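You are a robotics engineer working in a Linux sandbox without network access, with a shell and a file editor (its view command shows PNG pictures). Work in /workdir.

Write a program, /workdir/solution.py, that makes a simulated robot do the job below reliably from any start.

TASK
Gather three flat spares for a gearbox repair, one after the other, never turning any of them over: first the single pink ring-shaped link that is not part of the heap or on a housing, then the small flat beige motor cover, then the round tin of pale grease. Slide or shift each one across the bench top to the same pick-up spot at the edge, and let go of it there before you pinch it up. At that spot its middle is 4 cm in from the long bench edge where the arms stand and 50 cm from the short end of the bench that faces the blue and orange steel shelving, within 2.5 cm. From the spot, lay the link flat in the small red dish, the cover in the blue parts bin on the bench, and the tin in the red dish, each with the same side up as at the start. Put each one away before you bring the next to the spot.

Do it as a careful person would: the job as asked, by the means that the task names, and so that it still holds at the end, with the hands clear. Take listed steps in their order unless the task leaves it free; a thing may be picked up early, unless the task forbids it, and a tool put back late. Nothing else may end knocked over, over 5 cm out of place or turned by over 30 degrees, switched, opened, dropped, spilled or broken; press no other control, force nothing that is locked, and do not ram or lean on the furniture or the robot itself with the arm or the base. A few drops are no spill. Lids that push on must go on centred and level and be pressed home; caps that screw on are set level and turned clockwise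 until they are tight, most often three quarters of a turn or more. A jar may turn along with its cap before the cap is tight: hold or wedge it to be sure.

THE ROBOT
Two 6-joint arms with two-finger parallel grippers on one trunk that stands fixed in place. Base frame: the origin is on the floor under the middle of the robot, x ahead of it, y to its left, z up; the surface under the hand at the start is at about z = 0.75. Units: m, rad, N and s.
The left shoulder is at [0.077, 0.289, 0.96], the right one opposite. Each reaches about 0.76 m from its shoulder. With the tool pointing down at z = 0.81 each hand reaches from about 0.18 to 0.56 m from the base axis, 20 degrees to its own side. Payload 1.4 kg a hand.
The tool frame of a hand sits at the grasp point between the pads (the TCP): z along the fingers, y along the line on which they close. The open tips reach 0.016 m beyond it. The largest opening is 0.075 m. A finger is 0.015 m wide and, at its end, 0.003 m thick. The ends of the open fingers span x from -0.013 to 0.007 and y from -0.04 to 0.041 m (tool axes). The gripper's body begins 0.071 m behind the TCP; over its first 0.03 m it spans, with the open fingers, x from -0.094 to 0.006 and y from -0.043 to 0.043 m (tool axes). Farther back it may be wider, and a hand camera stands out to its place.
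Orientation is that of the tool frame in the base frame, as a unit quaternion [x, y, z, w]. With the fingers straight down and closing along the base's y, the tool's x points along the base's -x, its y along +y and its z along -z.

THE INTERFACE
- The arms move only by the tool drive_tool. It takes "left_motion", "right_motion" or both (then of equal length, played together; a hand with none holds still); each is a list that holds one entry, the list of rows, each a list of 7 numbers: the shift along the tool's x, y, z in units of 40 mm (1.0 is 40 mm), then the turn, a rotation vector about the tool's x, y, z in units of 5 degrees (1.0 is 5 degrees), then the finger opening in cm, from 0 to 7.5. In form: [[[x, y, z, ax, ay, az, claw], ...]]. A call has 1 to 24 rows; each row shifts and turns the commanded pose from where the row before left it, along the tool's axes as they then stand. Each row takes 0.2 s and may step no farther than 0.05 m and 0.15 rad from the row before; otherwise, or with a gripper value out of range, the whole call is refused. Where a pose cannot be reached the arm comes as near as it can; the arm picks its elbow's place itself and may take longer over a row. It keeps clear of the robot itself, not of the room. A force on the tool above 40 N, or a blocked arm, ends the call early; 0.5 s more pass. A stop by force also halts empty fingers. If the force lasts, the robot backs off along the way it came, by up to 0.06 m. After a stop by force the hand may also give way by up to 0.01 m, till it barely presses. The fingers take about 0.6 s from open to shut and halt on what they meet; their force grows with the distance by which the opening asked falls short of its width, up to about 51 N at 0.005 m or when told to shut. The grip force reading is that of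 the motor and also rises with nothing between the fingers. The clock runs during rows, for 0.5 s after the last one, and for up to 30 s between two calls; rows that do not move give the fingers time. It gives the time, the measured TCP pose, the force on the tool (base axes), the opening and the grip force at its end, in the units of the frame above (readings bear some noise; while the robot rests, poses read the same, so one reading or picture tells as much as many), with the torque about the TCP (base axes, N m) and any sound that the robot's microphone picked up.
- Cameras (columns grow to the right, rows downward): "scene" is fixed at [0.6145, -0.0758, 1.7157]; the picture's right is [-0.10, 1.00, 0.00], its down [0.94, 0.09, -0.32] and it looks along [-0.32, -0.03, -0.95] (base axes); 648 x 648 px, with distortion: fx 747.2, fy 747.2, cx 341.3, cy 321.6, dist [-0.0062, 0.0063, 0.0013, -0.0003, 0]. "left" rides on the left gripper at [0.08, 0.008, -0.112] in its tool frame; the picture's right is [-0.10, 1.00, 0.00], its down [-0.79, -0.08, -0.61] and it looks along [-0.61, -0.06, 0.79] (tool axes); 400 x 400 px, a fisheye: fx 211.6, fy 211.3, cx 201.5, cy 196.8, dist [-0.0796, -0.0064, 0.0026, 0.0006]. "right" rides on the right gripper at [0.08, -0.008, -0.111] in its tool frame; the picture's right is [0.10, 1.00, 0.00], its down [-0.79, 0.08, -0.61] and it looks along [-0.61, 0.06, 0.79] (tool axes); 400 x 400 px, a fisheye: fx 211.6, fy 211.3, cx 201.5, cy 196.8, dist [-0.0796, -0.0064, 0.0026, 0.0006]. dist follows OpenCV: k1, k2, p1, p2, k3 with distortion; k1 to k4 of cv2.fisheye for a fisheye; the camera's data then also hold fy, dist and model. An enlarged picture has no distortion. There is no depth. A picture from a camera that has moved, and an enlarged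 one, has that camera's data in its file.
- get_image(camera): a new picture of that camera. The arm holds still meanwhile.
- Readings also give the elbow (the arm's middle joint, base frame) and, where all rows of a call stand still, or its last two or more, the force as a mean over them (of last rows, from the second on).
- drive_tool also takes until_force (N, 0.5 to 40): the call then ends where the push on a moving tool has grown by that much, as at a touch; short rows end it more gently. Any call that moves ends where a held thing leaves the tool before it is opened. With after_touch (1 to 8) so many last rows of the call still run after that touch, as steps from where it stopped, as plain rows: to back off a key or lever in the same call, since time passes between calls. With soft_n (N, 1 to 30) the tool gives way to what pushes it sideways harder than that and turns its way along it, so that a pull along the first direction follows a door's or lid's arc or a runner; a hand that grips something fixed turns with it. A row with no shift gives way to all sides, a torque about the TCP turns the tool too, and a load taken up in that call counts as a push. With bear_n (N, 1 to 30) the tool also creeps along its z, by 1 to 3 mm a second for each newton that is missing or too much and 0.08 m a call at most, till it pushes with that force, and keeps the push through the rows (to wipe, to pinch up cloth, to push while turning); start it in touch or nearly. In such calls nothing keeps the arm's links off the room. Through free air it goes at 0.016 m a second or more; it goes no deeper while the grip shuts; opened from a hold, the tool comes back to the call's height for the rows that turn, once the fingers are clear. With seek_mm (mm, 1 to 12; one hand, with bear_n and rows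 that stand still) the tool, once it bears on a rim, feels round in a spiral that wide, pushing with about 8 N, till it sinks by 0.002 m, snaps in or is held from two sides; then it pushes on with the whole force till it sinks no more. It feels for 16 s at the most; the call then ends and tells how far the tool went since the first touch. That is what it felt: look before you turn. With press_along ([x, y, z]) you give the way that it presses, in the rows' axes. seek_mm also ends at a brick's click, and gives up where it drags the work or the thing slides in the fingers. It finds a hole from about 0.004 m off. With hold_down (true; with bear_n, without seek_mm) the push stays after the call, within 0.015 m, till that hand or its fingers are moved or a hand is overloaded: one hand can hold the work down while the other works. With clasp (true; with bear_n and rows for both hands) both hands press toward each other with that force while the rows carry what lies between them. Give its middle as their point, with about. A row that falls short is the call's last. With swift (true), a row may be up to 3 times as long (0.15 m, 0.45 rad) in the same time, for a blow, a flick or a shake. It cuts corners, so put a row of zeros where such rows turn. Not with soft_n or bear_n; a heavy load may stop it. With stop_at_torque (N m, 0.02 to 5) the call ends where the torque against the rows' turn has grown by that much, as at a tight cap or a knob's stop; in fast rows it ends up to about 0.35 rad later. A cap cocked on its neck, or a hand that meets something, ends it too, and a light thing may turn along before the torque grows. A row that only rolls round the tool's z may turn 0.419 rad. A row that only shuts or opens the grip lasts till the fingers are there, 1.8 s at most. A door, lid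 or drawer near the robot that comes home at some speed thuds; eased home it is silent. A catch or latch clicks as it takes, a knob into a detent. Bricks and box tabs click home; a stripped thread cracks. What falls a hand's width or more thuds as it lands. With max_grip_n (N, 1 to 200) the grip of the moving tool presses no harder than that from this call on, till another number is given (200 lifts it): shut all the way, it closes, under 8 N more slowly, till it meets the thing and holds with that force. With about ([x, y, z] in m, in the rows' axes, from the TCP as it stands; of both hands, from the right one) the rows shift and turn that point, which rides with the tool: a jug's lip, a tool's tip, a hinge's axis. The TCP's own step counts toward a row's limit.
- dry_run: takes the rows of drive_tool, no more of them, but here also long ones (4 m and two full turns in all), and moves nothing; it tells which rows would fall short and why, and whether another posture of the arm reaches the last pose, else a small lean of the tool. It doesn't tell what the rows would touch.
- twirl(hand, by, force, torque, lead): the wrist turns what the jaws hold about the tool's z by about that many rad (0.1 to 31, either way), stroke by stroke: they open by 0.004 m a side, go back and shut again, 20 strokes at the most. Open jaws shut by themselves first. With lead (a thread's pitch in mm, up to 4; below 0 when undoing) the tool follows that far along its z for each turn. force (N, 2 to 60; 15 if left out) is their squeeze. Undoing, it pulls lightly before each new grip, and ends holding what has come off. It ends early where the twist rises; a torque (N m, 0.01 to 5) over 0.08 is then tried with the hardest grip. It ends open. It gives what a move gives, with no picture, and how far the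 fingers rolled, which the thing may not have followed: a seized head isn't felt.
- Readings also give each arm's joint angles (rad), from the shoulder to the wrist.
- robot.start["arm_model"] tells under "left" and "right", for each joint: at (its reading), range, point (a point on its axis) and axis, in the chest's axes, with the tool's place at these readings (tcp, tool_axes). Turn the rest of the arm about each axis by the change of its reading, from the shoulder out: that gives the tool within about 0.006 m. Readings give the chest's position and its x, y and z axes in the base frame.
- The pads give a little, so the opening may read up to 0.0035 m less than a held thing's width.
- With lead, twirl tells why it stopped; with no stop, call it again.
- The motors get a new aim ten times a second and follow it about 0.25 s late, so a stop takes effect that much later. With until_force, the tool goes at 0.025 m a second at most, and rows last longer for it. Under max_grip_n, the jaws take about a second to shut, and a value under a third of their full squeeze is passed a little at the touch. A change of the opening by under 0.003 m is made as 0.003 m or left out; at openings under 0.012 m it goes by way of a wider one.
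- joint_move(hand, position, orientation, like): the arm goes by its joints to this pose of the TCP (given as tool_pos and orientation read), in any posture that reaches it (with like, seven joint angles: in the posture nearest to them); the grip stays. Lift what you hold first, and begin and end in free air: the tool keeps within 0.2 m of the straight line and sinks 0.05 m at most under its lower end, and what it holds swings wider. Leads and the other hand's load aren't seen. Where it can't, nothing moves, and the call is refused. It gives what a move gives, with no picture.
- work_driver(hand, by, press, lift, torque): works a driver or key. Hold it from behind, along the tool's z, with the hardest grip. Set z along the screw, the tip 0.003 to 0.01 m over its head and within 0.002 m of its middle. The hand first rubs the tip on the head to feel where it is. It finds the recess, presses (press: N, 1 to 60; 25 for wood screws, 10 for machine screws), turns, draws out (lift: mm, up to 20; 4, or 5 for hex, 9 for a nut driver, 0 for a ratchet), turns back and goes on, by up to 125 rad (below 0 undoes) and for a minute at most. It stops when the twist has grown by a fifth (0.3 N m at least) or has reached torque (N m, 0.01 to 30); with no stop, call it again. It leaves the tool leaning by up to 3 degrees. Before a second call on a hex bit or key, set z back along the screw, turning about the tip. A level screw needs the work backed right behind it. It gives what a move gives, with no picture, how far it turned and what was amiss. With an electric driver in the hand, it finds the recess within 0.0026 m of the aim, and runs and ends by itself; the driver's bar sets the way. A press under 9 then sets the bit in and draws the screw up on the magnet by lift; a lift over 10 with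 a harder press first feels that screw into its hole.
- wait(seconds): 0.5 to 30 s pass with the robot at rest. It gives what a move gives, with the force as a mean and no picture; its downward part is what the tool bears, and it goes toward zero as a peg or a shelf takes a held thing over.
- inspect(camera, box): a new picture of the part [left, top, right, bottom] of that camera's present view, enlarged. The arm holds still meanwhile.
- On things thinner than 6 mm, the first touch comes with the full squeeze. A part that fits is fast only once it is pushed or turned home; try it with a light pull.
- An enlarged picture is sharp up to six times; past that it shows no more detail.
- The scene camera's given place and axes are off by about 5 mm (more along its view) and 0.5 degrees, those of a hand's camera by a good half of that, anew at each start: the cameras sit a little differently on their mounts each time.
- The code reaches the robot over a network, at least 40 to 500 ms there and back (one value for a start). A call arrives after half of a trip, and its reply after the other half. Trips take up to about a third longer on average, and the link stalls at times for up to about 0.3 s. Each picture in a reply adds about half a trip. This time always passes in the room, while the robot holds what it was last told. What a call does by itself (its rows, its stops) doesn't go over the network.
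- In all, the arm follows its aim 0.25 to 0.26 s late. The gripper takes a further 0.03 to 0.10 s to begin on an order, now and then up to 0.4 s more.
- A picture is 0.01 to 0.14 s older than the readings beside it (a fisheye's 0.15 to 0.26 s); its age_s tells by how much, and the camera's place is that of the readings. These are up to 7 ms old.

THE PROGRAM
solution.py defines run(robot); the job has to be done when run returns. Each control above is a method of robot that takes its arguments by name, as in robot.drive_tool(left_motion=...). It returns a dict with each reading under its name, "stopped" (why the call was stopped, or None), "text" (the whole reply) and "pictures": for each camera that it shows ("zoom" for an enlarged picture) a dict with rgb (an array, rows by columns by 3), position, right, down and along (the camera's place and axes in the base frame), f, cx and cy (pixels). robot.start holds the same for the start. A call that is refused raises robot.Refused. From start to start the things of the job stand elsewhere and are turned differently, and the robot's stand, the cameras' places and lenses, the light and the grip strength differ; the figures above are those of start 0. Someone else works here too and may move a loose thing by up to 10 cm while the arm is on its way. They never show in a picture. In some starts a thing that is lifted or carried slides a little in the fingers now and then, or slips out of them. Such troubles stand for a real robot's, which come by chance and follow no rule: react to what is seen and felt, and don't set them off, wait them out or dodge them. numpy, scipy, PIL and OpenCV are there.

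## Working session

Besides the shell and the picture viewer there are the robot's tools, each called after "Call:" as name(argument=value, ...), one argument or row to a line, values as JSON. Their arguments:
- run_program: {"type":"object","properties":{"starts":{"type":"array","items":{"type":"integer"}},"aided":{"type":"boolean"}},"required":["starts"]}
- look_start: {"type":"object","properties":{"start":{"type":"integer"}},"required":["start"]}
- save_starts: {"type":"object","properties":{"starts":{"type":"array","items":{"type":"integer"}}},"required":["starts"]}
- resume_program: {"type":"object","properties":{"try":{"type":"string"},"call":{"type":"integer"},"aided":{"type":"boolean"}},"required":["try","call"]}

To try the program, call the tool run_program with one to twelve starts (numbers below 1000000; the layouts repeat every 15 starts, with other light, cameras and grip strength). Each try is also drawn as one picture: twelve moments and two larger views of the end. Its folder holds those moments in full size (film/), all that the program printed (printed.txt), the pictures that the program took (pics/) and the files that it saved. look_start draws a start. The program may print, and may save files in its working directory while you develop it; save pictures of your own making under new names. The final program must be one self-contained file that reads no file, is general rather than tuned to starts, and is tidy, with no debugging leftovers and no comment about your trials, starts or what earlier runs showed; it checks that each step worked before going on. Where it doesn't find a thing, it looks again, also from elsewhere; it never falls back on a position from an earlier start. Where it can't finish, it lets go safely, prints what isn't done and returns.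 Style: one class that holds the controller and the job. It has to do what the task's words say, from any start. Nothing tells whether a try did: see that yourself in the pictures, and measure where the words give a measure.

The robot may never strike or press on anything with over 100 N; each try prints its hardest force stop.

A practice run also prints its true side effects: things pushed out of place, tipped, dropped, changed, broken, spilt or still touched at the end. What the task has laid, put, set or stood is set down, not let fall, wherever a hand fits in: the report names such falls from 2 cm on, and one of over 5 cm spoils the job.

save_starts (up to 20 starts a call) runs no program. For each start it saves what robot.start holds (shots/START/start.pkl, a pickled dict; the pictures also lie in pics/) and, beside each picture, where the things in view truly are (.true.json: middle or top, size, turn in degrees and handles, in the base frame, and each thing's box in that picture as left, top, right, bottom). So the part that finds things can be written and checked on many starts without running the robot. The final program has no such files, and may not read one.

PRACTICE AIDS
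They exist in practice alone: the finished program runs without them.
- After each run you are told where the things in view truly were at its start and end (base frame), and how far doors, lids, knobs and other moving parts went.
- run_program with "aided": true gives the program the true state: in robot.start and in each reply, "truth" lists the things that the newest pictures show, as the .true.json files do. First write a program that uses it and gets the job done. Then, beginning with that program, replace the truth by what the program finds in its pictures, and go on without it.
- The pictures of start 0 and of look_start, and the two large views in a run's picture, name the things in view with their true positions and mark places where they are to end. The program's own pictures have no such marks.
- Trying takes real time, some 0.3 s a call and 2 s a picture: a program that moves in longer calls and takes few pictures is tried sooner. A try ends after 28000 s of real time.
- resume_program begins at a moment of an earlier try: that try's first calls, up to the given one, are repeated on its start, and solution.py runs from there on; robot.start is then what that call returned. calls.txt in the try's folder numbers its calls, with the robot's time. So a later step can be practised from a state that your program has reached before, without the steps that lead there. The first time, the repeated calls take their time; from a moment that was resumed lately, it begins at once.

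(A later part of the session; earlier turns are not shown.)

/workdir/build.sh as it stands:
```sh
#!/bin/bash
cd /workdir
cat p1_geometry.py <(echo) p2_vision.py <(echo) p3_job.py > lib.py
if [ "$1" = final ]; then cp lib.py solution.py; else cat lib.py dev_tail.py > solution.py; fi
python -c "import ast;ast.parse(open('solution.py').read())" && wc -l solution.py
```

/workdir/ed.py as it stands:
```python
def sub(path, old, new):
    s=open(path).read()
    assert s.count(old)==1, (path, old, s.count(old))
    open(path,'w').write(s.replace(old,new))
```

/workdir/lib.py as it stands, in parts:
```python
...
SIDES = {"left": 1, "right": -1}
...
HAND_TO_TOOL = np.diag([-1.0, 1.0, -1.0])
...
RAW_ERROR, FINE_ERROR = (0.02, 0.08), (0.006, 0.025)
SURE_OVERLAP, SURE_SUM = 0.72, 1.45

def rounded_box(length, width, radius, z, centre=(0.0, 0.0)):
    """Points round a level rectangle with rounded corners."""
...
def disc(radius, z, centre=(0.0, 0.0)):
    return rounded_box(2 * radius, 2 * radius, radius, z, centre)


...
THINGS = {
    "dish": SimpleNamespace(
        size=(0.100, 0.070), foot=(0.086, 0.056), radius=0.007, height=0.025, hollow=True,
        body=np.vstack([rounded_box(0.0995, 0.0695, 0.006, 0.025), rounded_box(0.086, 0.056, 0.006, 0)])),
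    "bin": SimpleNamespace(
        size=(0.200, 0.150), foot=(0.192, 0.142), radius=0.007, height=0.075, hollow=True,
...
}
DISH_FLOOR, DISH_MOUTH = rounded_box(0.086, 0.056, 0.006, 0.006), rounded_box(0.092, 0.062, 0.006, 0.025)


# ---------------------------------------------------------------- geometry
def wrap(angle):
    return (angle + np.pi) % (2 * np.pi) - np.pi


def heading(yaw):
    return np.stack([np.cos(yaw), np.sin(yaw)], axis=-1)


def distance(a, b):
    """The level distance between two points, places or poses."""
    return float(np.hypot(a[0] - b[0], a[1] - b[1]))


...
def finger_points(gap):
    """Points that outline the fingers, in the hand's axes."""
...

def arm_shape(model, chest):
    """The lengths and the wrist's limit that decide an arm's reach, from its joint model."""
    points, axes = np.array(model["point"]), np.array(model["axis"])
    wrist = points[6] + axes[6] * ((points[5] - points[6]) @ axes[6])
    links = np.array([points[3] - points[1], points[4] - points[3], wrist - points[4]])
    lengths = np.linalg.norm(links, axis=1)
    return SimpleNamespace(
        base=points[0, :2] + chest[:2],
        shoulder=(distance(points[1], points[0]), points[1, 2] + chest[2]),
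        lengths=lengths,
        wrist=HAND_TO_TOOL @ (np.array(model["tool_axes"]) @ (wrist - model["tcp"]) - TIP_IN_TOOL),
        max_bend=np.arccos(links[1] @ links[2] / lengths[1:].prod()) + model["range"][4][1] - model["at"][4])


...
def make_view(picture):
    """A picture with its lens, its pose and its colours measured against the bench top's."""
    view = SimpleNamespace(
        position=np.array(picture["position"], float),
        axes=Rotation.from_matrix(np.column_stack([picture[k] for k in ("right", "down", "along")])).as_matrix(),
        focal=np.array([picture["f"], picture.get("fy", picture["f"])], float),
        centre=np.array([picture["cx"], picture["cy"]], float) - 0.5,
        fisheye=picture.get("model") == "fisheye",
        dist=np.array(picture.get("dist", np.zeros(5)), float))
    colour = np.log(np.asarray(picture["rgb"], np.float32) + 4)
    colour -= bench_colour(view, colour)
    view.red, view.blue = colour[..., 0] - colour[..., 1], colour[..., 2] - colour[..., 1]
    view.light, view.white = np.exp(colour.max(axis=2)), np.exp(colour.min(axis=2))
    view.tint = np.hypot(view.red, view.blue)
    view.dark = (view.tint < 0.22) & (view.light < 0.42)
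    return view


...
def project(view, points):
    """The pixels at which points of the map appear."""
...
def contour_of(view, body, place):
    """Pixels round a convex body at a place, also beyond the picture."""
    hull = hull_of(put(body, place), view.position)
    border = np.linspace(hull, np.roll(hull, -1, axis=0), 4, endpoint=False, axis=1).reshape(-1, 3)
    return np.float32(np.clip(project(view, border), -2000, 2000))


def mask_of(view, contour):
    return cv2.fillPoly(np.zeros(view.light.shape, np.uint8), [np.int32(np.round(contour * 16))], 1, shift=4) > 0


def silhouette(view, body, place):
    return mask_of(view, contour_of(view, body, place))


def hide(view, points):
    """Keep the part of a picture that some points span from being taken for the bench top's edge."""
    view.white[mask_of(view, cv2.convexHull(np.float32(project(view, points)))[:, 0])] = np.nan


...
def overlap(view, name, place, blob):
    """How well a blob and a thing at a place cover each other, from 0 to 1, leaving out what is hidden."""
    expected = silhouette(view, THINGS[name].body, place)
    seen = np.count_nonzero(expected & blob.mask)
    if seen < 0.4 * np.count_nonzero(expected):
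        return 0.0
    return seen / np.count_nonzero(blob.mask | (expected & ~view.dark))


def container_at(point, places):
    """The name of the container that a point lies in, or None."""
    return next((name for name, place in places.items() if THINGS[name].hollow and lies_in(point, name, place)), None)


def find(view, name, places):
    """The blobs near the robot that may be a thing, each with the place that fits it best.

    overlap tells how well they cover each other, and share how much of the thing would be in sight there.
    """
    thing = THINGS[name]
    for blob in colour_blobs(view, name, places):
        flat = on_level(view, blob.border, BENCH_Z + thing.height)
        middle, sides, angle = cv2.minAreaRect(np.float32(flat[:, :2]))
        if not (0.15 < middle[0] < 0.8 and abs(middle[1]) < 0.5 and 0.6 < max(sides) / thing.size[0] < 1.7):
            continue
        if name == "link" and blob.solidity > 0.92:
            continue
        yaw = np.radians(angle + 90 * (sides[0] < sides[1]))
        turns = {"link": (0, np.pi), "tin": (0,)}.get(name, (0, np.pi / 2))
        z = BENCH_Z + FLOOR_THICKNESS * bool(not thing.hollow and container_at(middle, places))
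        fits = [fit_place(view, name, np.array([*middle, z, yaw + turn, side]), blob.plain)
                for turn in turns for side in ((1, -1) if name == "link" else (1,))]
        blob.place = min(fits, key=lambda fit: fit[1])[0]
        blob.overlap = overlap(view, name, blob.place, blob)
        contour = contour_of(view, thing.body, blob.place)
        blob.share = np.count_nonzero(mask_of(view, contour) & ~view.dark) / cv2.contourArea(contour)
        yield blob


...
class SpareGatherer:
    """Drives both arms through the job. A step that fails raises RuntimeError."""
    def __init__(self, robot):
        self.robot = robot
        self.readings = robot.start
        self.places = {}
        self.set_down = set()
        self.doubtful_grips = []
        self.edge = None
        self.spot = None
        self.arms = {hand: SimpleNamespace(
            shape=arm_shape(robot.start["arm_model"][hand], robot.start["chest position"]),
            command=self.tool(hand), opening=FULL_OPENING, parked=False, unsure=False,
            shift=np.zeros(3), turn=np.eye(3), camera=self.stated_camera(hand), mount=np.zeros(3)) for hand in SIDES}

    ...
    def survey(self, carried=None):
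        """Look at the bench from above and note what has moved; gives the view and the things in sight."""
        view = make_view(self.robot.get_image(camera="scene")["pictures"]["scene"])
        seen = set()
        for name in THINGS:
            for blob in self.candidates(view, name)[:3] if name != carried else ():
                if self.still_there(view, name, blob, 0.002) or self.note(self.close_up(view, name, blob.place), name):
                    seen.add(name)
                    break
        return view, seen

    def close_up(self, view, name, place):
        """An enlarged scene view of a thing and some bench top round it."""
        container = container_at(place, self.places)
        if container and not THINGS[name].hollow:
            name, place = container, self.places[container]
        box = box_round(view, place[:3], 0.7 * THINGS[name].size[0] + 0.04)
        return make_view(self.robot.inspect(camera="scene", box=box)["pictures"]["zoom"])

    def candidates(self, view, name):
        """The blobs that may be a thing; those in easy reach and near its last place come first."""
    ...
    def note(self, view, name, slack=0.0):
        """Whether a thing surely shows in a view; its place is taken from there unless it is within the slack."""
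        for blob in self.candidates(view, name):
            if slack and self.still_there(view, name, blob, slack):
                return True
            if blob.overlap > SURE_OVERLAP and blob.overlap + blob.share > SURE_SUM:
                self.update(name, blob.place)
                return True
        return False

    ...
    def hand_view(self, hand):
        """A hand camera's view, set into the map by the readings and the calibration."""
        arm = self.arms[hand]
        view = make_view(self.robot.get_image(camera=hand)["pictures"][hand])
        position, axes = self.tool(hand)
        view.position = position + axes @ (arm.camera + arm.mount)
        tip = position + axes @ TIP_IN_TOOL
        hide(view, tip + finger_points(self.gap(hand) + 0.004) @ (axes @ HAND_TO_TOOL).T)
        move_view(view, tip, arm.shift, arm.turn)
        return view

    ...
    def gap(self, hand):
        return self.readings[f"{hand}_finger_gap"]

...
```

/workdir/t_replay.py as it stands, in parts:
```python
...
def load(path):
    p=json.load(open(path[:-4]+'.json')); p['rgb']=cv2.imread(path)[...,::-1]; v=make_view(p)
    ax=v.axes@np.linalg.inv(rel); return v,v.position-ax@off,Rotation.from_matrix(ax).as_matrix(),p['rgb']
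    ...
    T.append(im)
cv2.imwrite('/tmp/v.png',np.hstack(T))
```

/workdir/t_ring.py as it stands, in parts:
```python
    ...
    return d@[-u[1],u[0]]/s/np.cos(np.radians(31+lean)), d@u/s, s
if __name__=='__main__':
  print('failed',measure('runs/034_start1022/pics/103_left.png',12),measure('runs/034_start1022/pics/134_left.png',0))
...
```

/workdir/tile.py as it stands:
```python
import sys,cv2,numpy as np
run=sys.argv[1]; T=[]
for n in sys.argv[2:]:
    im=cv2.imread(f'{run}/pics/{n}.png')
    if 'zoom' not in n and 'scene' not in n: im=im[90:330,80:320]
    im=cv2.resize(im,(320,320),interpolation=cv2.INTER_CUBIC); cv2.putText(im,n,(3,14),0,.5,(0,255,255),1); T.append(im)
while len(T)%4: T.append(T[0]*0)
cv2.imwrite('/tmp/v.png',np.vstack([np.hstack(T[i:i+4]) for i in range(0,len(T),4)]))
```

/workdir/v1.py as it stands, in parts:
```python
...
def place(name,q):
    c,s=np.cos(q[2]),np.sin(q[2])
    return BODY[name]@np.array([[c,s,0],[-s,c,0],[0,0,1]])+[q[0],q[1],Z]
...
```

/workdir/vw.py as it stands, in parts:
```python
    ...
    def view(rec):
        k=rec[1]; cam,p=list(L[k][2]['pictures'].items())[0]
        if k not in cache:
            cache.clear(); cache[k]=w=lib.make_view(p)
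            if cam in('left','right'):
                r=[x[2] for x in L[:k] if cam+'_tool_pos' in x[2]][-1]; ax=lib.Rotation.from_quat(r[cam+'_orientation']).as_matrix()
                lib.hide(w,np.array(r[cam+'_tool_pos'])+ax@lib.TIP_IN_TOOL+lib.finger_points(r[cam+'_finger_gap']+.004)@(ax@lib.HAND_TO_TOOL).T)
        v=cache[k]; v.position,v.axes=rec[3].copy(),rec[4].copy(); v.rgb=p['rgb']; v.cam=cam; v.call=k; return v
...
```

```bash
cd /workdir && cat > t_1034.py <<'E'
import json,cv2,numpy as np
from lib import *
run='runs/037_start1034/pics/'
def pic(n):
    p=json.load(open(run+n+'.json')); p['rgb']=cv2.imread(run+n+'.png')[...,::-1]; return make_view(p)
def show(n,name,P={}):
    v=pic(n)
    for b in find(v,name,P):
        if b.overlap>.3: print(n,name,np.round(b.place[:3]*1000,1),np.round(np.degrees(wrap(b.place[3])),1),f'ov {b.overlap:.2f} share {b.share:.2f} plain {len(b.plain)}')
for n in '003_scene 004_zoom 005_zoom 168_scene 171_scene 189_scene 190_zoom 191_right 193_scene 194_right 216_scene 217_zoom 277_scene 278_zoom 279_right 281_scene 282_right 305_zoom 353_scene 354_right'.split(): show(n,'bin')
for n in '184_right 191_right 194_right 221_right 272_right 279_right 282_right 354_right'.split(): print(n,json.load(open(run+n+'.json'))['position'])
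E
python t_1034.py; python tile.py runs/037_start1034 189_scene 190_zoom 193_scene 216_scene 218_scene 277_scene 281_scene 353_scene
```

```text
003_scene bin [ 604.4 -184.3  750. ] 93.1 ov 0.99 share 1.02 plain 78
005_zoom bin [ 605.3 -184.   750. ] 93.1 ov 0.98 share 1.00 plain 80
168_scene bin [ 604.3 -184.2  750. ] 93.1 ov 0.99 share 1.02 plain 79
171_scene bin [ 604.3 -184.2  750. ] 93.1 ov 0.99 share 1.02 plain 77
189_scene bin [ 578.3 -161.6  750. ] 3.6 ov 0.72 share 0.90 plain 76
190_zoom bin [ 579.3 -160.3  750. ] 3.3 ov 0.76 share 0.86 plain 78
191_right bin [ 607.8 -188.1  750. ] 91.1 ov 0.95 share 0.97 plain 76
194_right bin [ 606.4 -190.3  750. ] 96.5 ov 0.90 share 0.85 plain 79
216_scene bin [ 604.4 -184.2  750. ] 93.1 ov 0.99 share 1.02 plain 77
217_zoom bin [ 605.4 -184.   750. ] 93.0 ov 0.98 share 1.01 plain 79
277_scene bin [ 578.2 -161.4  750. ] 3.4 ov 0.73 share 0.90 plain 79
278_zoom bin [ 579.3 -160.3  750. ] 3.4 ov 0.76 share 0.87 plain 77
279_right bin [ 608.  -187.8  750. ] 90.9 ov 0.95 share 0.97 plain 79
281_scene bin [ 578.4 -161.7  750. ] 3.6 ov 0.46 share 0.80 plain 72
282_right bin [ 602.7 -186.6  750. ] 87.2 ov 0.90 share 0.91 plain 74
305_zoom bin [ 605.4 -184.   750. ] 93.1 ov 0.98 share 1.01 plain 79
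353_scene bin [ 578.4 -161.8  750. ] 3.7 ov 0.74 share 0.91 plain 80
354_right bin [ 608.1 -187.6  750. ] 91.3 ov 0.95 share 0.97 plain 75
184_right [0.2405, -0.1749, 0.8438]
191_right [0.463, -0.2346, 0.9406]
194_right [0.4014, -0.1984, 0.9373]
221_right [0.2125, -0.2716, 1.131]
272_right [0.2444, -0.1759, 0.8419]
279_right [0.4639, -0.2355, 0.9367]
282_right [0.4255, -0.2151, 0.9362]
354_right [0.4691, -0.2388, 0.9446]
```

View /workdir/runs/037_start1034/pics/190_zoom.png

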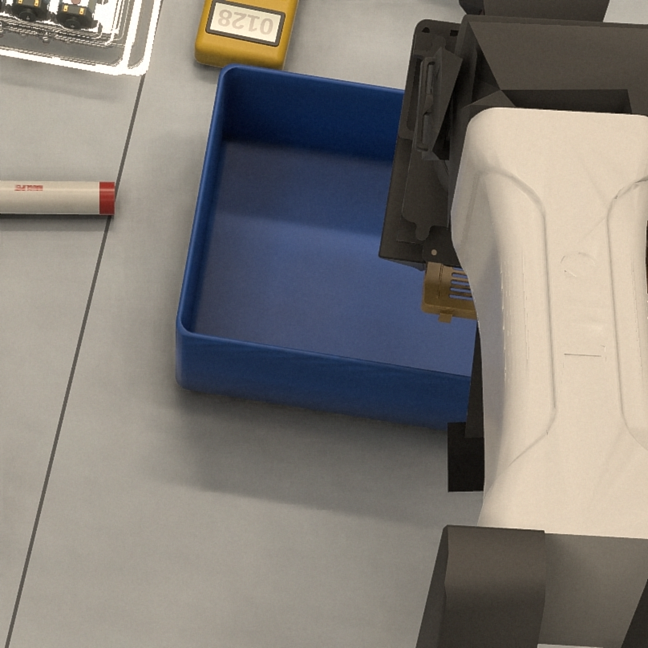

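```bash
cd /workdir && ls runs | sed 's/_start.*//' | uniq -c | tr '\n' ' '; echo; ls runs/*/log.pkl | sed 's/_start.*//' | uniq -c | tr '\n' ' '; echo; python - <<'E'
import pickle,glob
L=pickle.load(open('runs/036_start203/log.pkl','rb'))
print([(i,n,k.get('camera')) for i,(n,k,r) in enumerate(L) if n in('get_image','inspect')][:25])
print(sorted(glob.glob('runs/036_start203/pics/*.png'))[:28])
print(L[3][2].keys()); print(L[4][2].keys()); print(L[20][2].keys())
E
df -h /workdir | tail -1
```

```text
      1 002       1 003       3 004       1 005       1 006       1 009       1 010       1 011       7 012       3 013       1 014       8 015       2 016       8 017      12 018      12 019      12 020      12 021      12 022      10 023      12 024      10 025       2 026       1 027       1 028       4 029       4 030       4 031       1 032      12 033      12 034       1 035      12 036      12 037 
      1 runs/003       3 runs/004       1 runs/005       1 runs/010       1 runs/011       7 runs/012       3 runs/013       8 runs/015       8 runs/017      12 runs/018      12 runs/019      12 runs/020      12 runs/021      12 runs/022      10 runs/023      12 runs/024       2 runs/026       4 runs/029       4 runs/030       4 runs/031       1 runs/032      12 runs/033       1 runs/035      12 runs/036 
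[(3, 'get_image', 'scene'), (4, 'inspect', 'scene'), (5, 'inspect', 'scene'), (6, 'inspect', 'scene'), (7, 'inspect', 'scene'), (8, 'inspect', 'scene'), (10, 'get_image', 'left'), (11, 'inspect', 'left'), (12, 'get_image', 'left'), (14, 'get_image', 'left'), (17, 'get_image', 'right'), (18, 'inspect', 'right'), (19, 'get_image', 'right'), (21, 'get_image', 'right'), (23, 'get_image', 'right'), (25, 'get_image', 'scene'), (28, 'get_image', 'scene'), (29, 'get_image', 'right'), (45, 'get_image', 'right'), (52, 'get_image', 'right'), (58, 'get_image', 'right'), (65, 'get_image', 'scene'), (66, 'inspect', 'scene'), (68, 'get_image', 'scene'), (69, 'get_image', 'left')]
['runs/036_start203/pics/000_left.png', 'runs/036_start203/pics/000_right.png', 'runs/036_start203/pics/000_scene.png', 'runs/036_start203/pics/004_scene.png', 'runs/036_start203/pics/005_zoom.png', 'runs/036_start203/pics/006_zoom.png', 'runs/036_start203/pics/007_zoom.png', 'runs/036_start203/pics/008_zoom.png', 'runs/036_start203/pics/009_zoom.png', 'runs/036_start203/pics/011_left.png', 'runs/036_start203/pics/012_zoom.png', 'runs/036_start203/pics/013_left.png', 'runs/036_start203/pics/016_left.png', 'runs/036_start203/pics/020_right.png', 'runs/036_start203/pics/021_zoom.png', 'runs/036_start203/pics/022_right.png', 'runs/036_start203/pics/025_right.png', 'runs/036_start203/pics/027_right.png', 'runs/036_start203/pics/030_scene.png', 'runs/036_start203/pics/034_scene.png', 'runs/036_start203/pics/035_right.png', 'runs/036_start203/pics/053_right.png', 'runs/036_start203/pics/062_right.png', 'runs/036_start203/pics/069_right.png', 'runs/036_start203/pics/078_scene.png', 'runs/036_start203/pics/079_zoom.png', 'runs/036_start203/pics/082_scene.png', 'runs/036_start203/pics/083_left.png']
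dict_keys(['stopped', 'text', 'taken', 'truth', 'pictures'])
dict_keys(['stopped', 'text', '4.38 times; it has an f, cx and cy of its own', 'truth', 'pictures'])
dict_keys(['stopped', 'text', 'time_s', 'left_tool_pos', 'left_orientation', 'left_wrist_force', 'left_mean force', 'left_moment', 'left_finger_gap', 'left_grasp_force', 'left_joint angles', 'left_elbow', 'right_tool_pos', 'right_orientation', 'right_wrist_force', 'right_mean force', 'right_moment', 'right_finger_gap', 'right_grasp_force', 'right_joint angles', 'right_elbow', "right joints allow a turn about the tool's z of", 'chest position', 'chest axes', 'truth', 'pictures'])
/dev/vda        252G  7.0G   75G   9% /
```

```bash
cd /workdir && cp p1_geometry.py p1_v3.py 2>/dev/null; cp p2_vision.py p2_v3.py; cmp p3_job.py p3_v3.py && cat > load.py <<'E'
import pickle,glob,os,json,cv2,numpy as np
NAME={'crank link':'link','motor cover':'cover','grease tin':'tin','reject dish':'dish','pin bin':'bin'}
def frames(run):
    """(call index, kind, camera, path, last readings, truth, start)"""
    L=pickle.load(open(run+'/log.pkl','rb'))
    files=sorted([f for f in glob.glob(run+'/pics/*.png') if not os.path.basename(f).startswith('000')],key=lambda f:int(os.path.basename(f).split('_')[0]))
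    calls=[i for i,(n,k,r) in enumerate(L) if n in('get_image','inspect')]
    if len(files)!=len(calls): return
    F=dict(zip(calls,files)); last=L[0][2]; T={}
    for i,(n,k,r) in enumerate(L):
        if 'left_joint angles' in r: last=r
        for t in r.get('truth') or []:
            if t['name'] in NAME and 'centre' in t: T[NAME[t['name']]]=np.r_[t['centre'],t.get('yaw',0)]
        if i in F: yield i,n,k['camera'],F[i],last,dict(T),L[0][2]
def picture(path):
    p=json.load(open(path[:-4]+'.json')); p['rgb']=cv2.imread(path)[...,::-1]; return p
E
cat > t_mask.py <<'E'
import sys
from load import *
from lib import *
def joint_points(model, chest, angles):
    points, axes = np.add(model["point"], chest), np.array(model["axis"])
    for joint, change in enumerate(np.subtract(angles, model["at"])):
        turn = Rotation.from_rotvec(axes[joint] * change)
        points[joint:], axes[joint:] = points[joint] + turn.apply(points[joint:] - points[joint]), turn.apply(axes[joint:])
    return points
T=[]
for run in ['runs/036_start203','runs/036_start209','runs/033_start%s'%os.path.basename(sorted(glob.glob('runs/033*'))[3]).split('start')[1]]:
  c=0
  for i,n,cam,f,R,tr,S in frames(run):
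    if n=='get_image' and cam=='scene' and max(R['left_tool_pos'][0],R['right_tool_pos'][0])>0.3 and i>10:
        c+=1
        if c%2: continue
        p=picture(f); v=make_view(p); im=p['rgb'][...,::-1].copy()
        for h in SIDES:
            J=joint_points(S['arm_model'][h],S['chest position'],R[h+'_joint angles'])
            for a,b in zip(J[1:],J[2:]):
                pts=np.vstack([a+disc(0.045,0),b+disc(0.045,0)])
                hull=cv2.convexHull(np.int32(project(v,pts)))
                cv2.polylines(im,[hull],True,(0,255,0),1)
        T.append(cv2.resize(im,(430,430),interpolation=cv2.INTER_AREA))
T=T[:9]
while len(T)%3: T.append(T[0]*0)
cv2.imwrite('/tmp/v.png',np.vstack([np.hstack(T[i:i+3]) for i in range(0,len(T),3)]))
E
python t_mask.py
```

```text
(no output)
```

View /tmp/v.png

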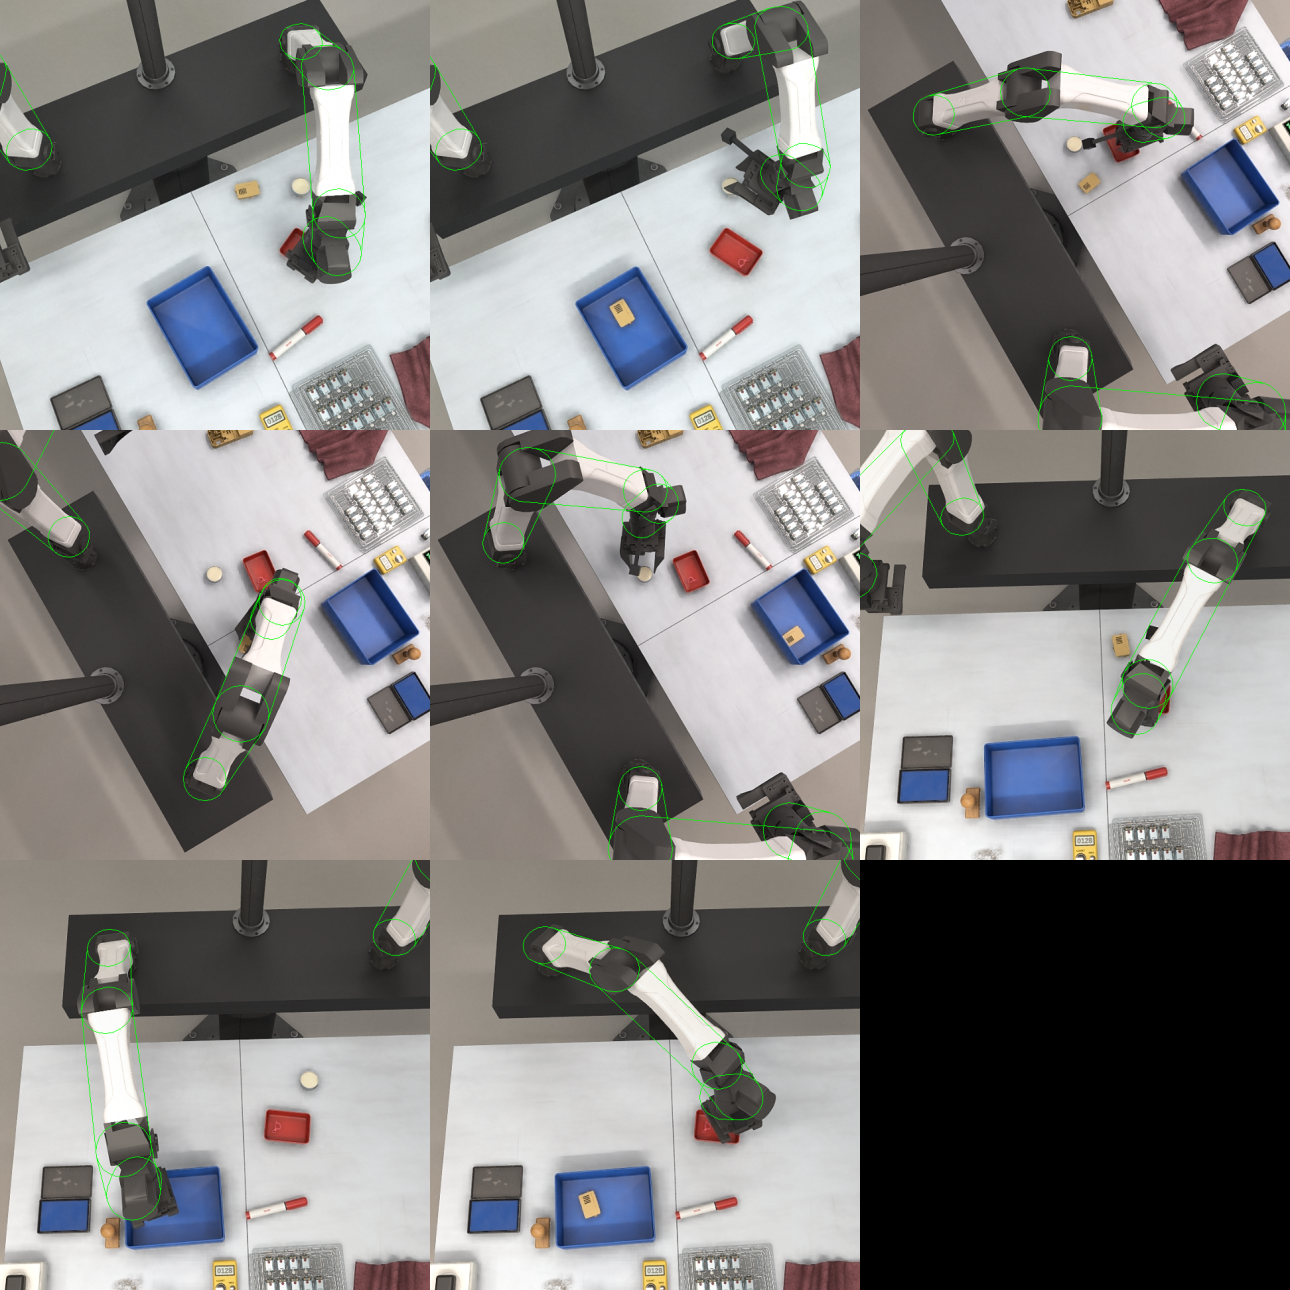

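```bash
cd /workdir && python - <<'E'
from ed import sub
sub('p1_geometry.py','''DISH_FLOOR, DISH_MOUTH = rounded_box(0.086, 0.056, 0.006, 0.006), rounded_box(0.092, 0.062, 0.006, 0.025)
''','''DISH_FLOOR, DISH_MOUTH = rounded_box(0.086, 0.056, 0.006, 0.006), rounded_box(0.092, 0.062, 0.006, 0.025)
JOINT_BULK = np.vstack([disc(0.045, z) for z in (0.0, 0.07)])
''')
sub('p1_geometry.py','''def arm_shape(model, chest):''','''def joint_points(model, chest, angles):
    """Where an arm's joints are at given angles, from the shoulder out."""
    points, axes = np.add(model["point"], chest), np.array(model["axis"])
    for joint, change in enumerate(np.subtract(angles, model["at"])):
        turn = Rotation.from_rotvec(axes[joint] * change)
        points[joint:] = points[joint] + turn.apply(points[joint:] - points[joint])
        axes[joint:] = turn.apply(axes[joint:])
    return points


def arm_shape(model, chest):''')
sub('p2_vision.py','''def hide(view, points):
    """Keep the part of a picture that some points span from being taken for the bench top's edge."""
    view.white[mask_of(view, cv2.convexHull(np.float32(project(view, points)))[:, 0])] = np.nan
''','''def spanned_by(view, points):
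    """The mask of the part of a picture that some points span."""
    return mask_of(view, cv2.convexHull(np.float32(np.clip(project(view, points), -20000, 20000)))[:, 0])
''')
sub('p3_job.py','''        hide(view, tip + finger_points(self.gap(hand) + 0.004) @ (axes @ HAND_TO_TOOL).T)
''','''        fingers = tip + finger_points(self.gap(hand) + 0.004) @ (axes @ HAND_TO_TOOL).T
        view.white[spanned_by(view, fingers)] = np.nan
''')
E
./build.sh dev >/dev/null; cp final_candidate_3.py solution.py
cat > t_occl.py <<'E'
import sys
from load import *
from lib import *
from multiprocessing import Pool
def masked(v,R,S,tint):
    v=SimpleNamespace(**vars(v)); v.dark=v.dark.copy()
    for h in SIDES:
        J=joint_points(S['arm_model'][h],S['chest position'],R[h+'_joint angles'])
        for a,b in zip(J[2:],J[3:]):
            v.dark|=spanned_by(v,np.vstack([a+JOINT_BULK,b+JOINT_BULK]))&(v.tint<tint)
    return v
def one(run):
    cv2.setNumThreads(0); out=[]
    for i,n,cam,f,R,T,S in frames(run):
        if cam!='scene' or len(T)<5 or 'arm_model' not in S or 'left_joint angles' not in R: continue
        over=max(abs(abs(R[h+'_tool_pos'][1])-0.45) for h in SIDES)>0.06 and i>12
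        if not over and (n=='inspect' or i>80): continue
        v=make_view(picture(f))
        for mode,w in (('old',v),('new',masked(v,R,S,0.3))) if over else (('ref',v),):
            for name in THINGS:
                if T[name][2]>0.77 and not THINGS[name].hollow: continue
                if not THINGS[name].hollow and any(distance(T[name],T[c])<THINGS[c].size[0]/2 for c in('dish','bin')): continue
                for b in find(w,name,{}):
                    if distance(b.place,T[name])<(0.07 if THINGS[name].hollow else 0.03):
                        out.append((run,os.path.basename(f),mode,name,b.place,T[name],b.overlap,b.share))
    return out
if __name__=='__main__':
    runs=[r for r in sorted(glob.glob('runs/0[23]*')) if os.path.exists(r+'/log.pkl') and r[5:8] in('021','022','023','024','033','036')]
    with Pool(2) as P: res=sum(P.map(one,runs,1),[])
    pickle.dump(res,open('/tmp/occl.pkl','wb')); print(len(runs),len(res))
E
OMP_NUM_THREADS=1 OPENBLAS_NUM_THREADS=1 timeout 570 python t_occl.py
```

```text
70 4612
```

```bash
cd /workdir && cat > t_occl2.py <<'E'
import pickle,collections
from lib import *
R=pickle.load(open('/tmp/occl.pkl','rb'))
ref=collections.defaultdict(list)
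for run,f,mode,n,p,T,ov,sh in R:
    if mode=='ref' and ov>.7: ref[run,n].append(np.r_[p[:2]-T[:2],wrap(2*(p[3]-np.radians(T[3])))/2])
S=collections.defaultdict(list)
for run,f,mode,n,p,T,ov,sh in R:
    if mode=='ref' or not ref[run,n]: continue
    o=np.array(ref[run,n]); o=o[0]
    e=np.hypot(*(p[:2]-T[:2]-o[:2])); ye=abs(wrap(2*(p[3]-np.radians(T[3])-o[2]))/2)*(n!='tin')
    err=max(e,ye*THINGS[n].size[0]/2)
    sure=ov>SURE_OVERLAP and ov+sh>SURE_SUM
    S[n,mode].append((err,sure,run[5:],f,ov,sh))
for k in sorted(S):
    s=[x for x in S[k] if x[1]]; e=np.array([x[0] for x in s])*1000
    print(k,len(S[k]),'sure',len(s),'>3mm',(e>3).sum(),'>6mm',(e>6).sum(),'>12',(e>12).sum())
    for x in sorted(s,reverse=True)[:4]:
        if x[0]>.005: print(f'      {x[0]*1000:.0f} {x[2]} {x[3]} {x[4]:.2f}/{x[5]:.2f}')
E
python t_occl2.py
```

```text
('bin', 'new') 592 sure 543 >3mm 1 >6mm 0 >12 0
('bin', 'old') 595 sure 544 >3mm 2 >6mm 1 >12 1
      156 036_start209 209_scene.png 0.78/0.82
('cover', 'new') 238 sure 188 >3mm 8 >6mm 7 >12 7
      44 033_start196 158_scene.png 0.95/0.60
      44 022_start95 125_scene.png 0.96/0.62
      43 036_start208 153_scene.png 0.90/0.72
      43 022_start90 134_scene.png 0.93/0.65
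('cover', 'old') 254 sure 195 >3mm 8 >6mm 5 >12 5
      44 022_start95 125_scene.png 0.94/0.66
      43 033_start201 163_scene.png 0.82/0.75
      13 036_start207 077_scene.png 0.75/0.79
      13 036_start207 083_scene.png 0.76/0.81
('dish', 'new') 557 sure 485 >3mm 4 >6mm 4 >12 4
      78 022_start93 143_scene.png 0.98/0.55
      78 024_start177 036_scene.png 0.91/0.68
      78 033_start201 260_scene.png 0.93/0.60
      19 033_start201 104_scene.png 0.81/0.66
('dish', 'old') 560 sure 483 >3mm 0 >6mm 0 >12 0
('link', 'new') 47 sure 36 >3mm 13 >6mm 2 >12 0
      10 036_start214 093_scene.png 0.74/1.07
      6 033_start193 044_scene.png 0.83/1.00
      6 036_start212 108_scene.png 0.74/0.79
      6 023_start91 218_scene.png 0.90/0.96
('link', 'old') 47 sure 37 >3mm 14 >6mm 2 >12 0
      10 036_start214 093_scene.png 0.74/1.07
      6 033_start193 044_scene.png 0.83/1.00
      6 036_start212 108_scene.png 0.74/0.79
      6 023_start91 218_scene.png 0.90/0.96
('tin', 'new') 391 sure 344 >3mm 3 >6mm 0 >12 0
('tin', 'old') 391 sure 358 >3mm 3 >6mm 0 >12 0
```

```bash
cd /workdir && python - <<'E'
from ed import sub
sub('p2_vision.py','''    expected = silhouette(view, THINGS[name].body, place)
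    seen = np.count_nonzero(expected & blob.mask)
    if seen < 0.4 * np.count_nonzero(expected):
        return 0.0
    return seen / np.count_nonzero(blob.mask | (expected & ~view.dark))
''','''    expected = silhouette(view, THINGS[name].body, place)
    return np.count_nonzero(expected & blob.mask) / np.count_nonzero(blob.mask | (expected & ~view.hidden))
''')
sub('p2_vision.py','''    overlap tells how well they cover each other, and share how much of the thing would be in sight there.
''','''    overlap tells how well they cover each other. A find is sure if they do so well and enough of the thing is
    in sight; of a container, so much that it would not fit as well crosswise.
''')
sub('p2_vision.py','''        blob.place = min(fits, key=lambda fit: fit[1])[0]
        blob.overlap = overlap(view, name, blob.place, blob)
        contour = contour_of(view, thing.body, blob.place)
        blob.share = np.count_nonzero(mask_of(view, contour) & ~view.dark) / cv2.contourArea(contour)
        yield blob
''','''        blob.place, *rivals = [place for place, _ in sorted(fits, key=lambda fit: fit[1])]
        blob.overlap = overlap(view, name, blob.place, blob)
        contour = contour_of(view, thing.body, blob.place)
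        expected = mask_of(view, contour)
        share = np.count_nonzero(expected & ~view.hidden) / cv2.contourArea(contour)
        lead = blob.overlap - overlap(view, name, rivals[0], blob) if thing.hollow else 1
        blob.sure = blob.overlap > SURE_OVERLAP and blob.overlap + share > SURE_SUM and lead > SURE_LEAD
        blob.share, blob.lead = share, lead
        if np.count_nonzero(expected & blob.mask) > 0.4 * np.count_nonzero(expected):
            yield blob
''')
s=open('p2_vision.py').read().replace('view.dark','view.hidden'); open('p2_vision.py','w').write(s)
sub('p1_geometry.py','SURE_OVERLAP, SURE_SUM = 0.72, 1.45','SURE_OVERLAP, SURE_SUM, SURE_LEAD = 0.72, 1.45, 0.08')
sub('p3_job.py','''            if blob.overlap > SURE_OVERLAP and blob.overlap + blob.share > SURE_SUM:''','''            if blob.sure:''')
sub('p3_job.py','''        view = make_view(self.robot.get_image(camera="scene")["pictures"]["scene"])
''','''        view = self.scene_view(self.robot.get_image(camera="scene")["pictures"]["scene"])
''')
sub('p3_job.py','''        return make_view(self.robot.inspect(camera="scene", box=box)["pictures"]["zoom"])
''','''        return self.scene_view(self.robot.inspect(camera="scene", box=box)["pictures"]["zoom"])

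    def scene_view(self, picture):
        """A view from above, in which all that is colourless along the arms counts as hidden."""
        view, start = make_view(picture), self.robot.start
        for hand in SIDES:
            angles = self.readings[f"{hand}_joint angles"]
            joints = joint_points(start["arm_model"][hand], start["chest position"], angles)
            for inner, outer in zip(joints[2:], joints[3:]):
                link = np.vstack([inner + JOINT_BULK, outer + JOINT_BULK])
                view.hidden |= spanned_by(view, link) & (view.tint < 0.3)
        return view
''')
E
./build.sh dev >/dev/null; cp final_candidate_3.py solution.py; grep -n "hidden" p2_vision.py
cat > t_occl.py <<'E'
import sys
from load import *
import lib as new, final_candidate_3 as old
from lib import *
from multiprocessing import Pool
def fake(M,R,S,places):
    j=M.SpareGatherer.__new__(M.SpareGatherer); j.readings=R; j.robot=SimpleNamespace(start=S); j.places=dict(places)
    j.arms={h:SimpleNamespace(shape=arm_shape(S['arm_model'][h],S['chest position'])) for h in SIDES}; return j
def one(run):
    cv2.setNumThreads(0); out=[]; off={}; rng=np.random.default_rng(1)
    for i,n,cam,f,R,T,S in frames(run):
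        if cam!='scene' or len(T)<5 or 'arm_model' not in S or 'left_joint angles' not in R: continue
        over=max(abs(abs(R[h+'_tool_pos'][1])-0.45) for h in SIDES)>0.06 and i>12
        if not off or (not over and len(off)<5):
            if n=='inspect' or over: continue
            v=old.make_view(picture(f))
            for name in THINGS:
                for b in old.find(v,name,{}):
                    if name not in off and b.overlap>.7 and distance(b.place,T[name])<.03: off[name]=(b.place-np.r_[T[name][:2],0,np.radians(T[name][3]),0])
            continue
        if not over: continue
        P={k:o+np.r_[T[k][:2],0,np.radians(T[k][3]),0] for k,o in off.items()}
        p=picture(f)
        for mode,M in (('old',old),('new',new)):
            j=fake(M,R,S,P); v=j.scene_view(p) if M is new else M.make_view(p)
            for name in P:
                if name=='link': continue
                if not THINGS[name].hollow and (T[name][2]>0.77 or container_at(P[name],P)): continue
                if n=='inspect' and np.abs(project(v,P[name][:3])[0]-324).max()>150: continue
                blobs=list(M.find(v,name,P)); M_find=M.find; M.find=lambda *a: blobs
                for moved in (0,1):
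                    j.places=dict(P)
                    if moved: j.places[name]=P[name]+np.r_[np.random.default_rng(i).uniform(.02,.1)*heading(i*2.4),0,0,0]
                    ok=j.note(v,name,0.002); q=j.places[name]
                    err=max(distance(q,P[name]),abs(wrap(2*(q[3]-P[name][3]))/2)*(name!='tin')*THINGS[name].size[0]/2)
                    b=j.candidates(v,name)[:1]
                    out.append((name,moved,mode,ok,err,run[5:],os.path.basename(f),[round(getattr(x,k,0),2) for x in b for k in('overlap','share','lead')]))
                M.find=M_find
    return out
if __name__=='__main__':
    runs=[r for r in sorted(glob.glob('runs/0[123]*')) if os.path.exists(r+'/log.pkl') and r[5:8] in('019','020','021','022','023','024','033','036')]
    with Pool(2) as P: res=sum(P.map(one,runs,1),[])
    pickle.dump(res,open('/tmp/occl.pkl','wb')); print(len(runs),len(res))
E
cat > t_occl2.py <<'E'
import pickle,collections,numpy as np
S=collections.defaultdict(list)
for x in pickle.load(open('/tmp/occl.pkl','rb')): S[x[:3]].append(x[3:])
for k in sorted(S):
    s=[x for x in S[k] if x[0]]; e=np.array([x[1] for x in s])*1000
    print(k,len(S[k]),'seen',len(s),'>3mm',(e>3).sum(),'>6mm',(e>6).sum(),'>12',(e>12).sum())
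    for x in sorted(s,key=lambda x:-x[1])[:4]:
        if x[1]>.006: print(f'      {x[1]*1000:.0f}',*x[2:])
E
OMP_NUM_THREADS=1 OPENBLAS_NUM_THREADS=1 timeout 570 python t_occl.py; python t_occl2.py
```

```text
18:    view.hidden = (view.tint < 0.22) & (view.light < 0.42)
152:    unclear = cv2.dilate(np.uint8(view.hidden), np.ones((5, 5)), borderType=cv2.BORDER_CONSTANT, borderValue=1)
191:    """How well a blob and a thing at a place cover each other, from 0 to 1, leaving out what is hidden."""
193:    return np.count_nonzero(expected & blob.mask) / np.count_nonzero(blob.mask | (expected & ~view.hidden))
224:        share = np.count_nonzero(expected & ~view.hidden) / cv2.contourArea(contour)
350:    labels, _ = ndimage.label(cv2.morphologyEx(np.uint8(view.hidden), cv2.MORPH_OPEN, np.ones((3, 3))))
94 11412
('bin', 0, 'new') 820 seen 806 >3mm 0 >6mm 0 >12 0
('bin', 0, 'old') 820 seen 802 >3mm 0 >6mm 0 >12 0
('bin', 1, 'new') 820 seen 759 >3mm 1 >6mm 0 >12 0
('bin', 1, 'old') 820 seen 769 >3mm 4 >6mm 3 >12 3
      156 036_start209 209_scene.png [np.float64(0.78), np.float64(0.82), 0]
      21 023_start61 213_scene.png [np.float64(0.71), np.float64(0.77), 0]
      20 019_start40 041_scene.png [np.float64(0.64), np.float64(0.94), 0]
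('cover', 0, 'new') 475 seen 277 >3mm 1 >6mm 1 >12 0
      6 019_start38 160_scene.png [np.float64(0.94), np.float64(1.07), 1]
('cover', 0, 'old') 475 seen 285 >3mm 6 >6mm 4 >12 3
      13 036_start207 077_scene.png [np.float64(0.75), np.float64(0.79), 0]
      13 036_start207 083_scene.png [np.float64(0.76), np.float64(0.81), 0]
      13 036_start207 078_zoom.png [np.float64(0.78), np.float64(0.7), 0]
      6 019_start38 160_scene.png [np.float64(0.94), np.float64(1.07), 0]
('cover', 1, 'new') 475 seen 255 >3mm 10 >6mm 9 >12 8
      44 033_start196 158_scene.png [np.float64(0.95), np.float64(0.6), 1]
      44 022_start95 125_scene.png [np.float64(0.96), np.float64(0.62), 1]
      43 036_start208 153_scene.png [np.float64(0.9), np.float64(0.72), 1]
      43 022_start90 134_scene.png [np.float64(0.93), np.float64(0.65), 1]
('cover', 1, 'old') 475 seen 262 >3mm 9 >6mm 6 >12 5
      44 022_start95 125_scene.png [np.float64(0.94), np.float64(0.66), 0]
      43 033_start201 163_scene.png [np.float64(0.82), np.float64(0.75), 0]
      13 036_start207 077_scene.png [np.float64(0.75), np.float64(0.79), 0]
      13 036_start207 083_scene.png [np.float64(0.76), np.float64(0.81), 0]
('dish', 0, 'new') 836 seen 708 >3mm 0 >6mm 0 >12 0
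('dish', 0, 'old') 836 seen 704 >3mm 0 >6mm 0 >12 0
('dish', 1, 'new') 836 seen 632 >3mm 1 >6mm 1 >12 1
      78 022_start93 143_scene.png [np.float64(0.98), np.float64(0.55), np.float64(0.17)]
('dish', 1, 'old') 836 seen 668 >3mm 0 >6mm 0 >12 0
('tin', 0, 'new') 722 seen 507 >3mm 5 >6mm 3 >12 3
      309 020_start69 259_scene.png [np.float64(0.82), np.float64(1.07), 1]
      266 022_start93 276_scene.png [np.float64(0.82), np.float64(1.03), 1]
      237 022_start98 291_scene.png [np.float64(0.77), np.float64(1.06), 1]
('tin', 0, 'old') 722 seen 506 >3mm 5 >6mm 3 >12 3
      309 020_start69 259_scene.png [np.float64(0.82), np.float64(1.07), 0]
      266 022_start93 276_scene.png [np.float64(0.82), np.float64(1.03), 0]
      237 022_start98 291_scene.png [np.float64(0.77), np.float64(1.06), 0]
('tin', 1, 'new') 722 seen 469 >3mm 7 >6mm 3 >12 2
      309 020_start69 259_scene.png [np.float64(0.82), np.float64(1.07), 1]
      266 022_start93 276_scene.png [np.float64(0.82), np.float64(1.03), 1]
      8 020_start73 258_scene.png [np.float64(0.74), np.float64(0.86), 1]
('tin', 1, 'old') 722 seen 490 >3mm 7 >6mm 3 >12 2
      309 020_start69 259_scene.png [np.float64(0.82), np.float64(1.07), 0]
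      266 022_start93 276_scene.png [np.float64(0.82), np.float64(1.03), 0]
      8 020_start73 258_scene.png [np.float64(0.74), np.float64(0.86), 0]
```

```bash
cd /workdir && python - <<'E'
import pickle,numpy as np
R=pickle.load(open('/tmp/occl.pkl','rb'))
for n in('dish','bin'):
    a=np.array([x[7]+[x[4]] for x in R if x[:3]==(n,1,'new') and x[3]])
    print(n,'lead pct',np.percentile(a[:,2],[0,1,2,5,10,25,50]),'share pct',np.percentile(a[:,1],[0,1,2,5,10,25,50]))
E
for r in 020_start69:259 022_start93:276 022_start98:291; do ls runs/${r%:*}/pics | grep png | grep -A2 "^${r#*:}_" | tr '\n' ' '; echo; done
grep -n "note tin" runs/020_start69/dev.txt runs/022_start93/dev.txt runs/022_start98/dev.txt | grep -v True | cut -c1-160
python tile.py runs/020_start69 259_scene 260_zoom; cp /tmp/v.png /tmp/v1.png
```

```text
dish lead pct [0.09   0.14   0.1762 0.24   0.281  0.38   0.41  ] share pct [0.47  0.51  0.55  0.64  0.811 1.02  1.03 ]
bin lead pct [0.08   0.1658 0.1816 0.24   0.26   0.29   0.32  ] share pct [0.47   0.52   0.5616 0.69   0.89   1.01   1.01  ]
259_scene.png 260_zoom.png 261_left.png 
276_scene.png 277_zoom.png 278_right.png 
291_scene.png 292_left.png 302_left.png 
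runs/020_start69/dev.txt:344:   note tin () False  cands  (0.0s)
runs/022_start93/dev.txt:384:   note tin () False  cands  (0.0s)
```

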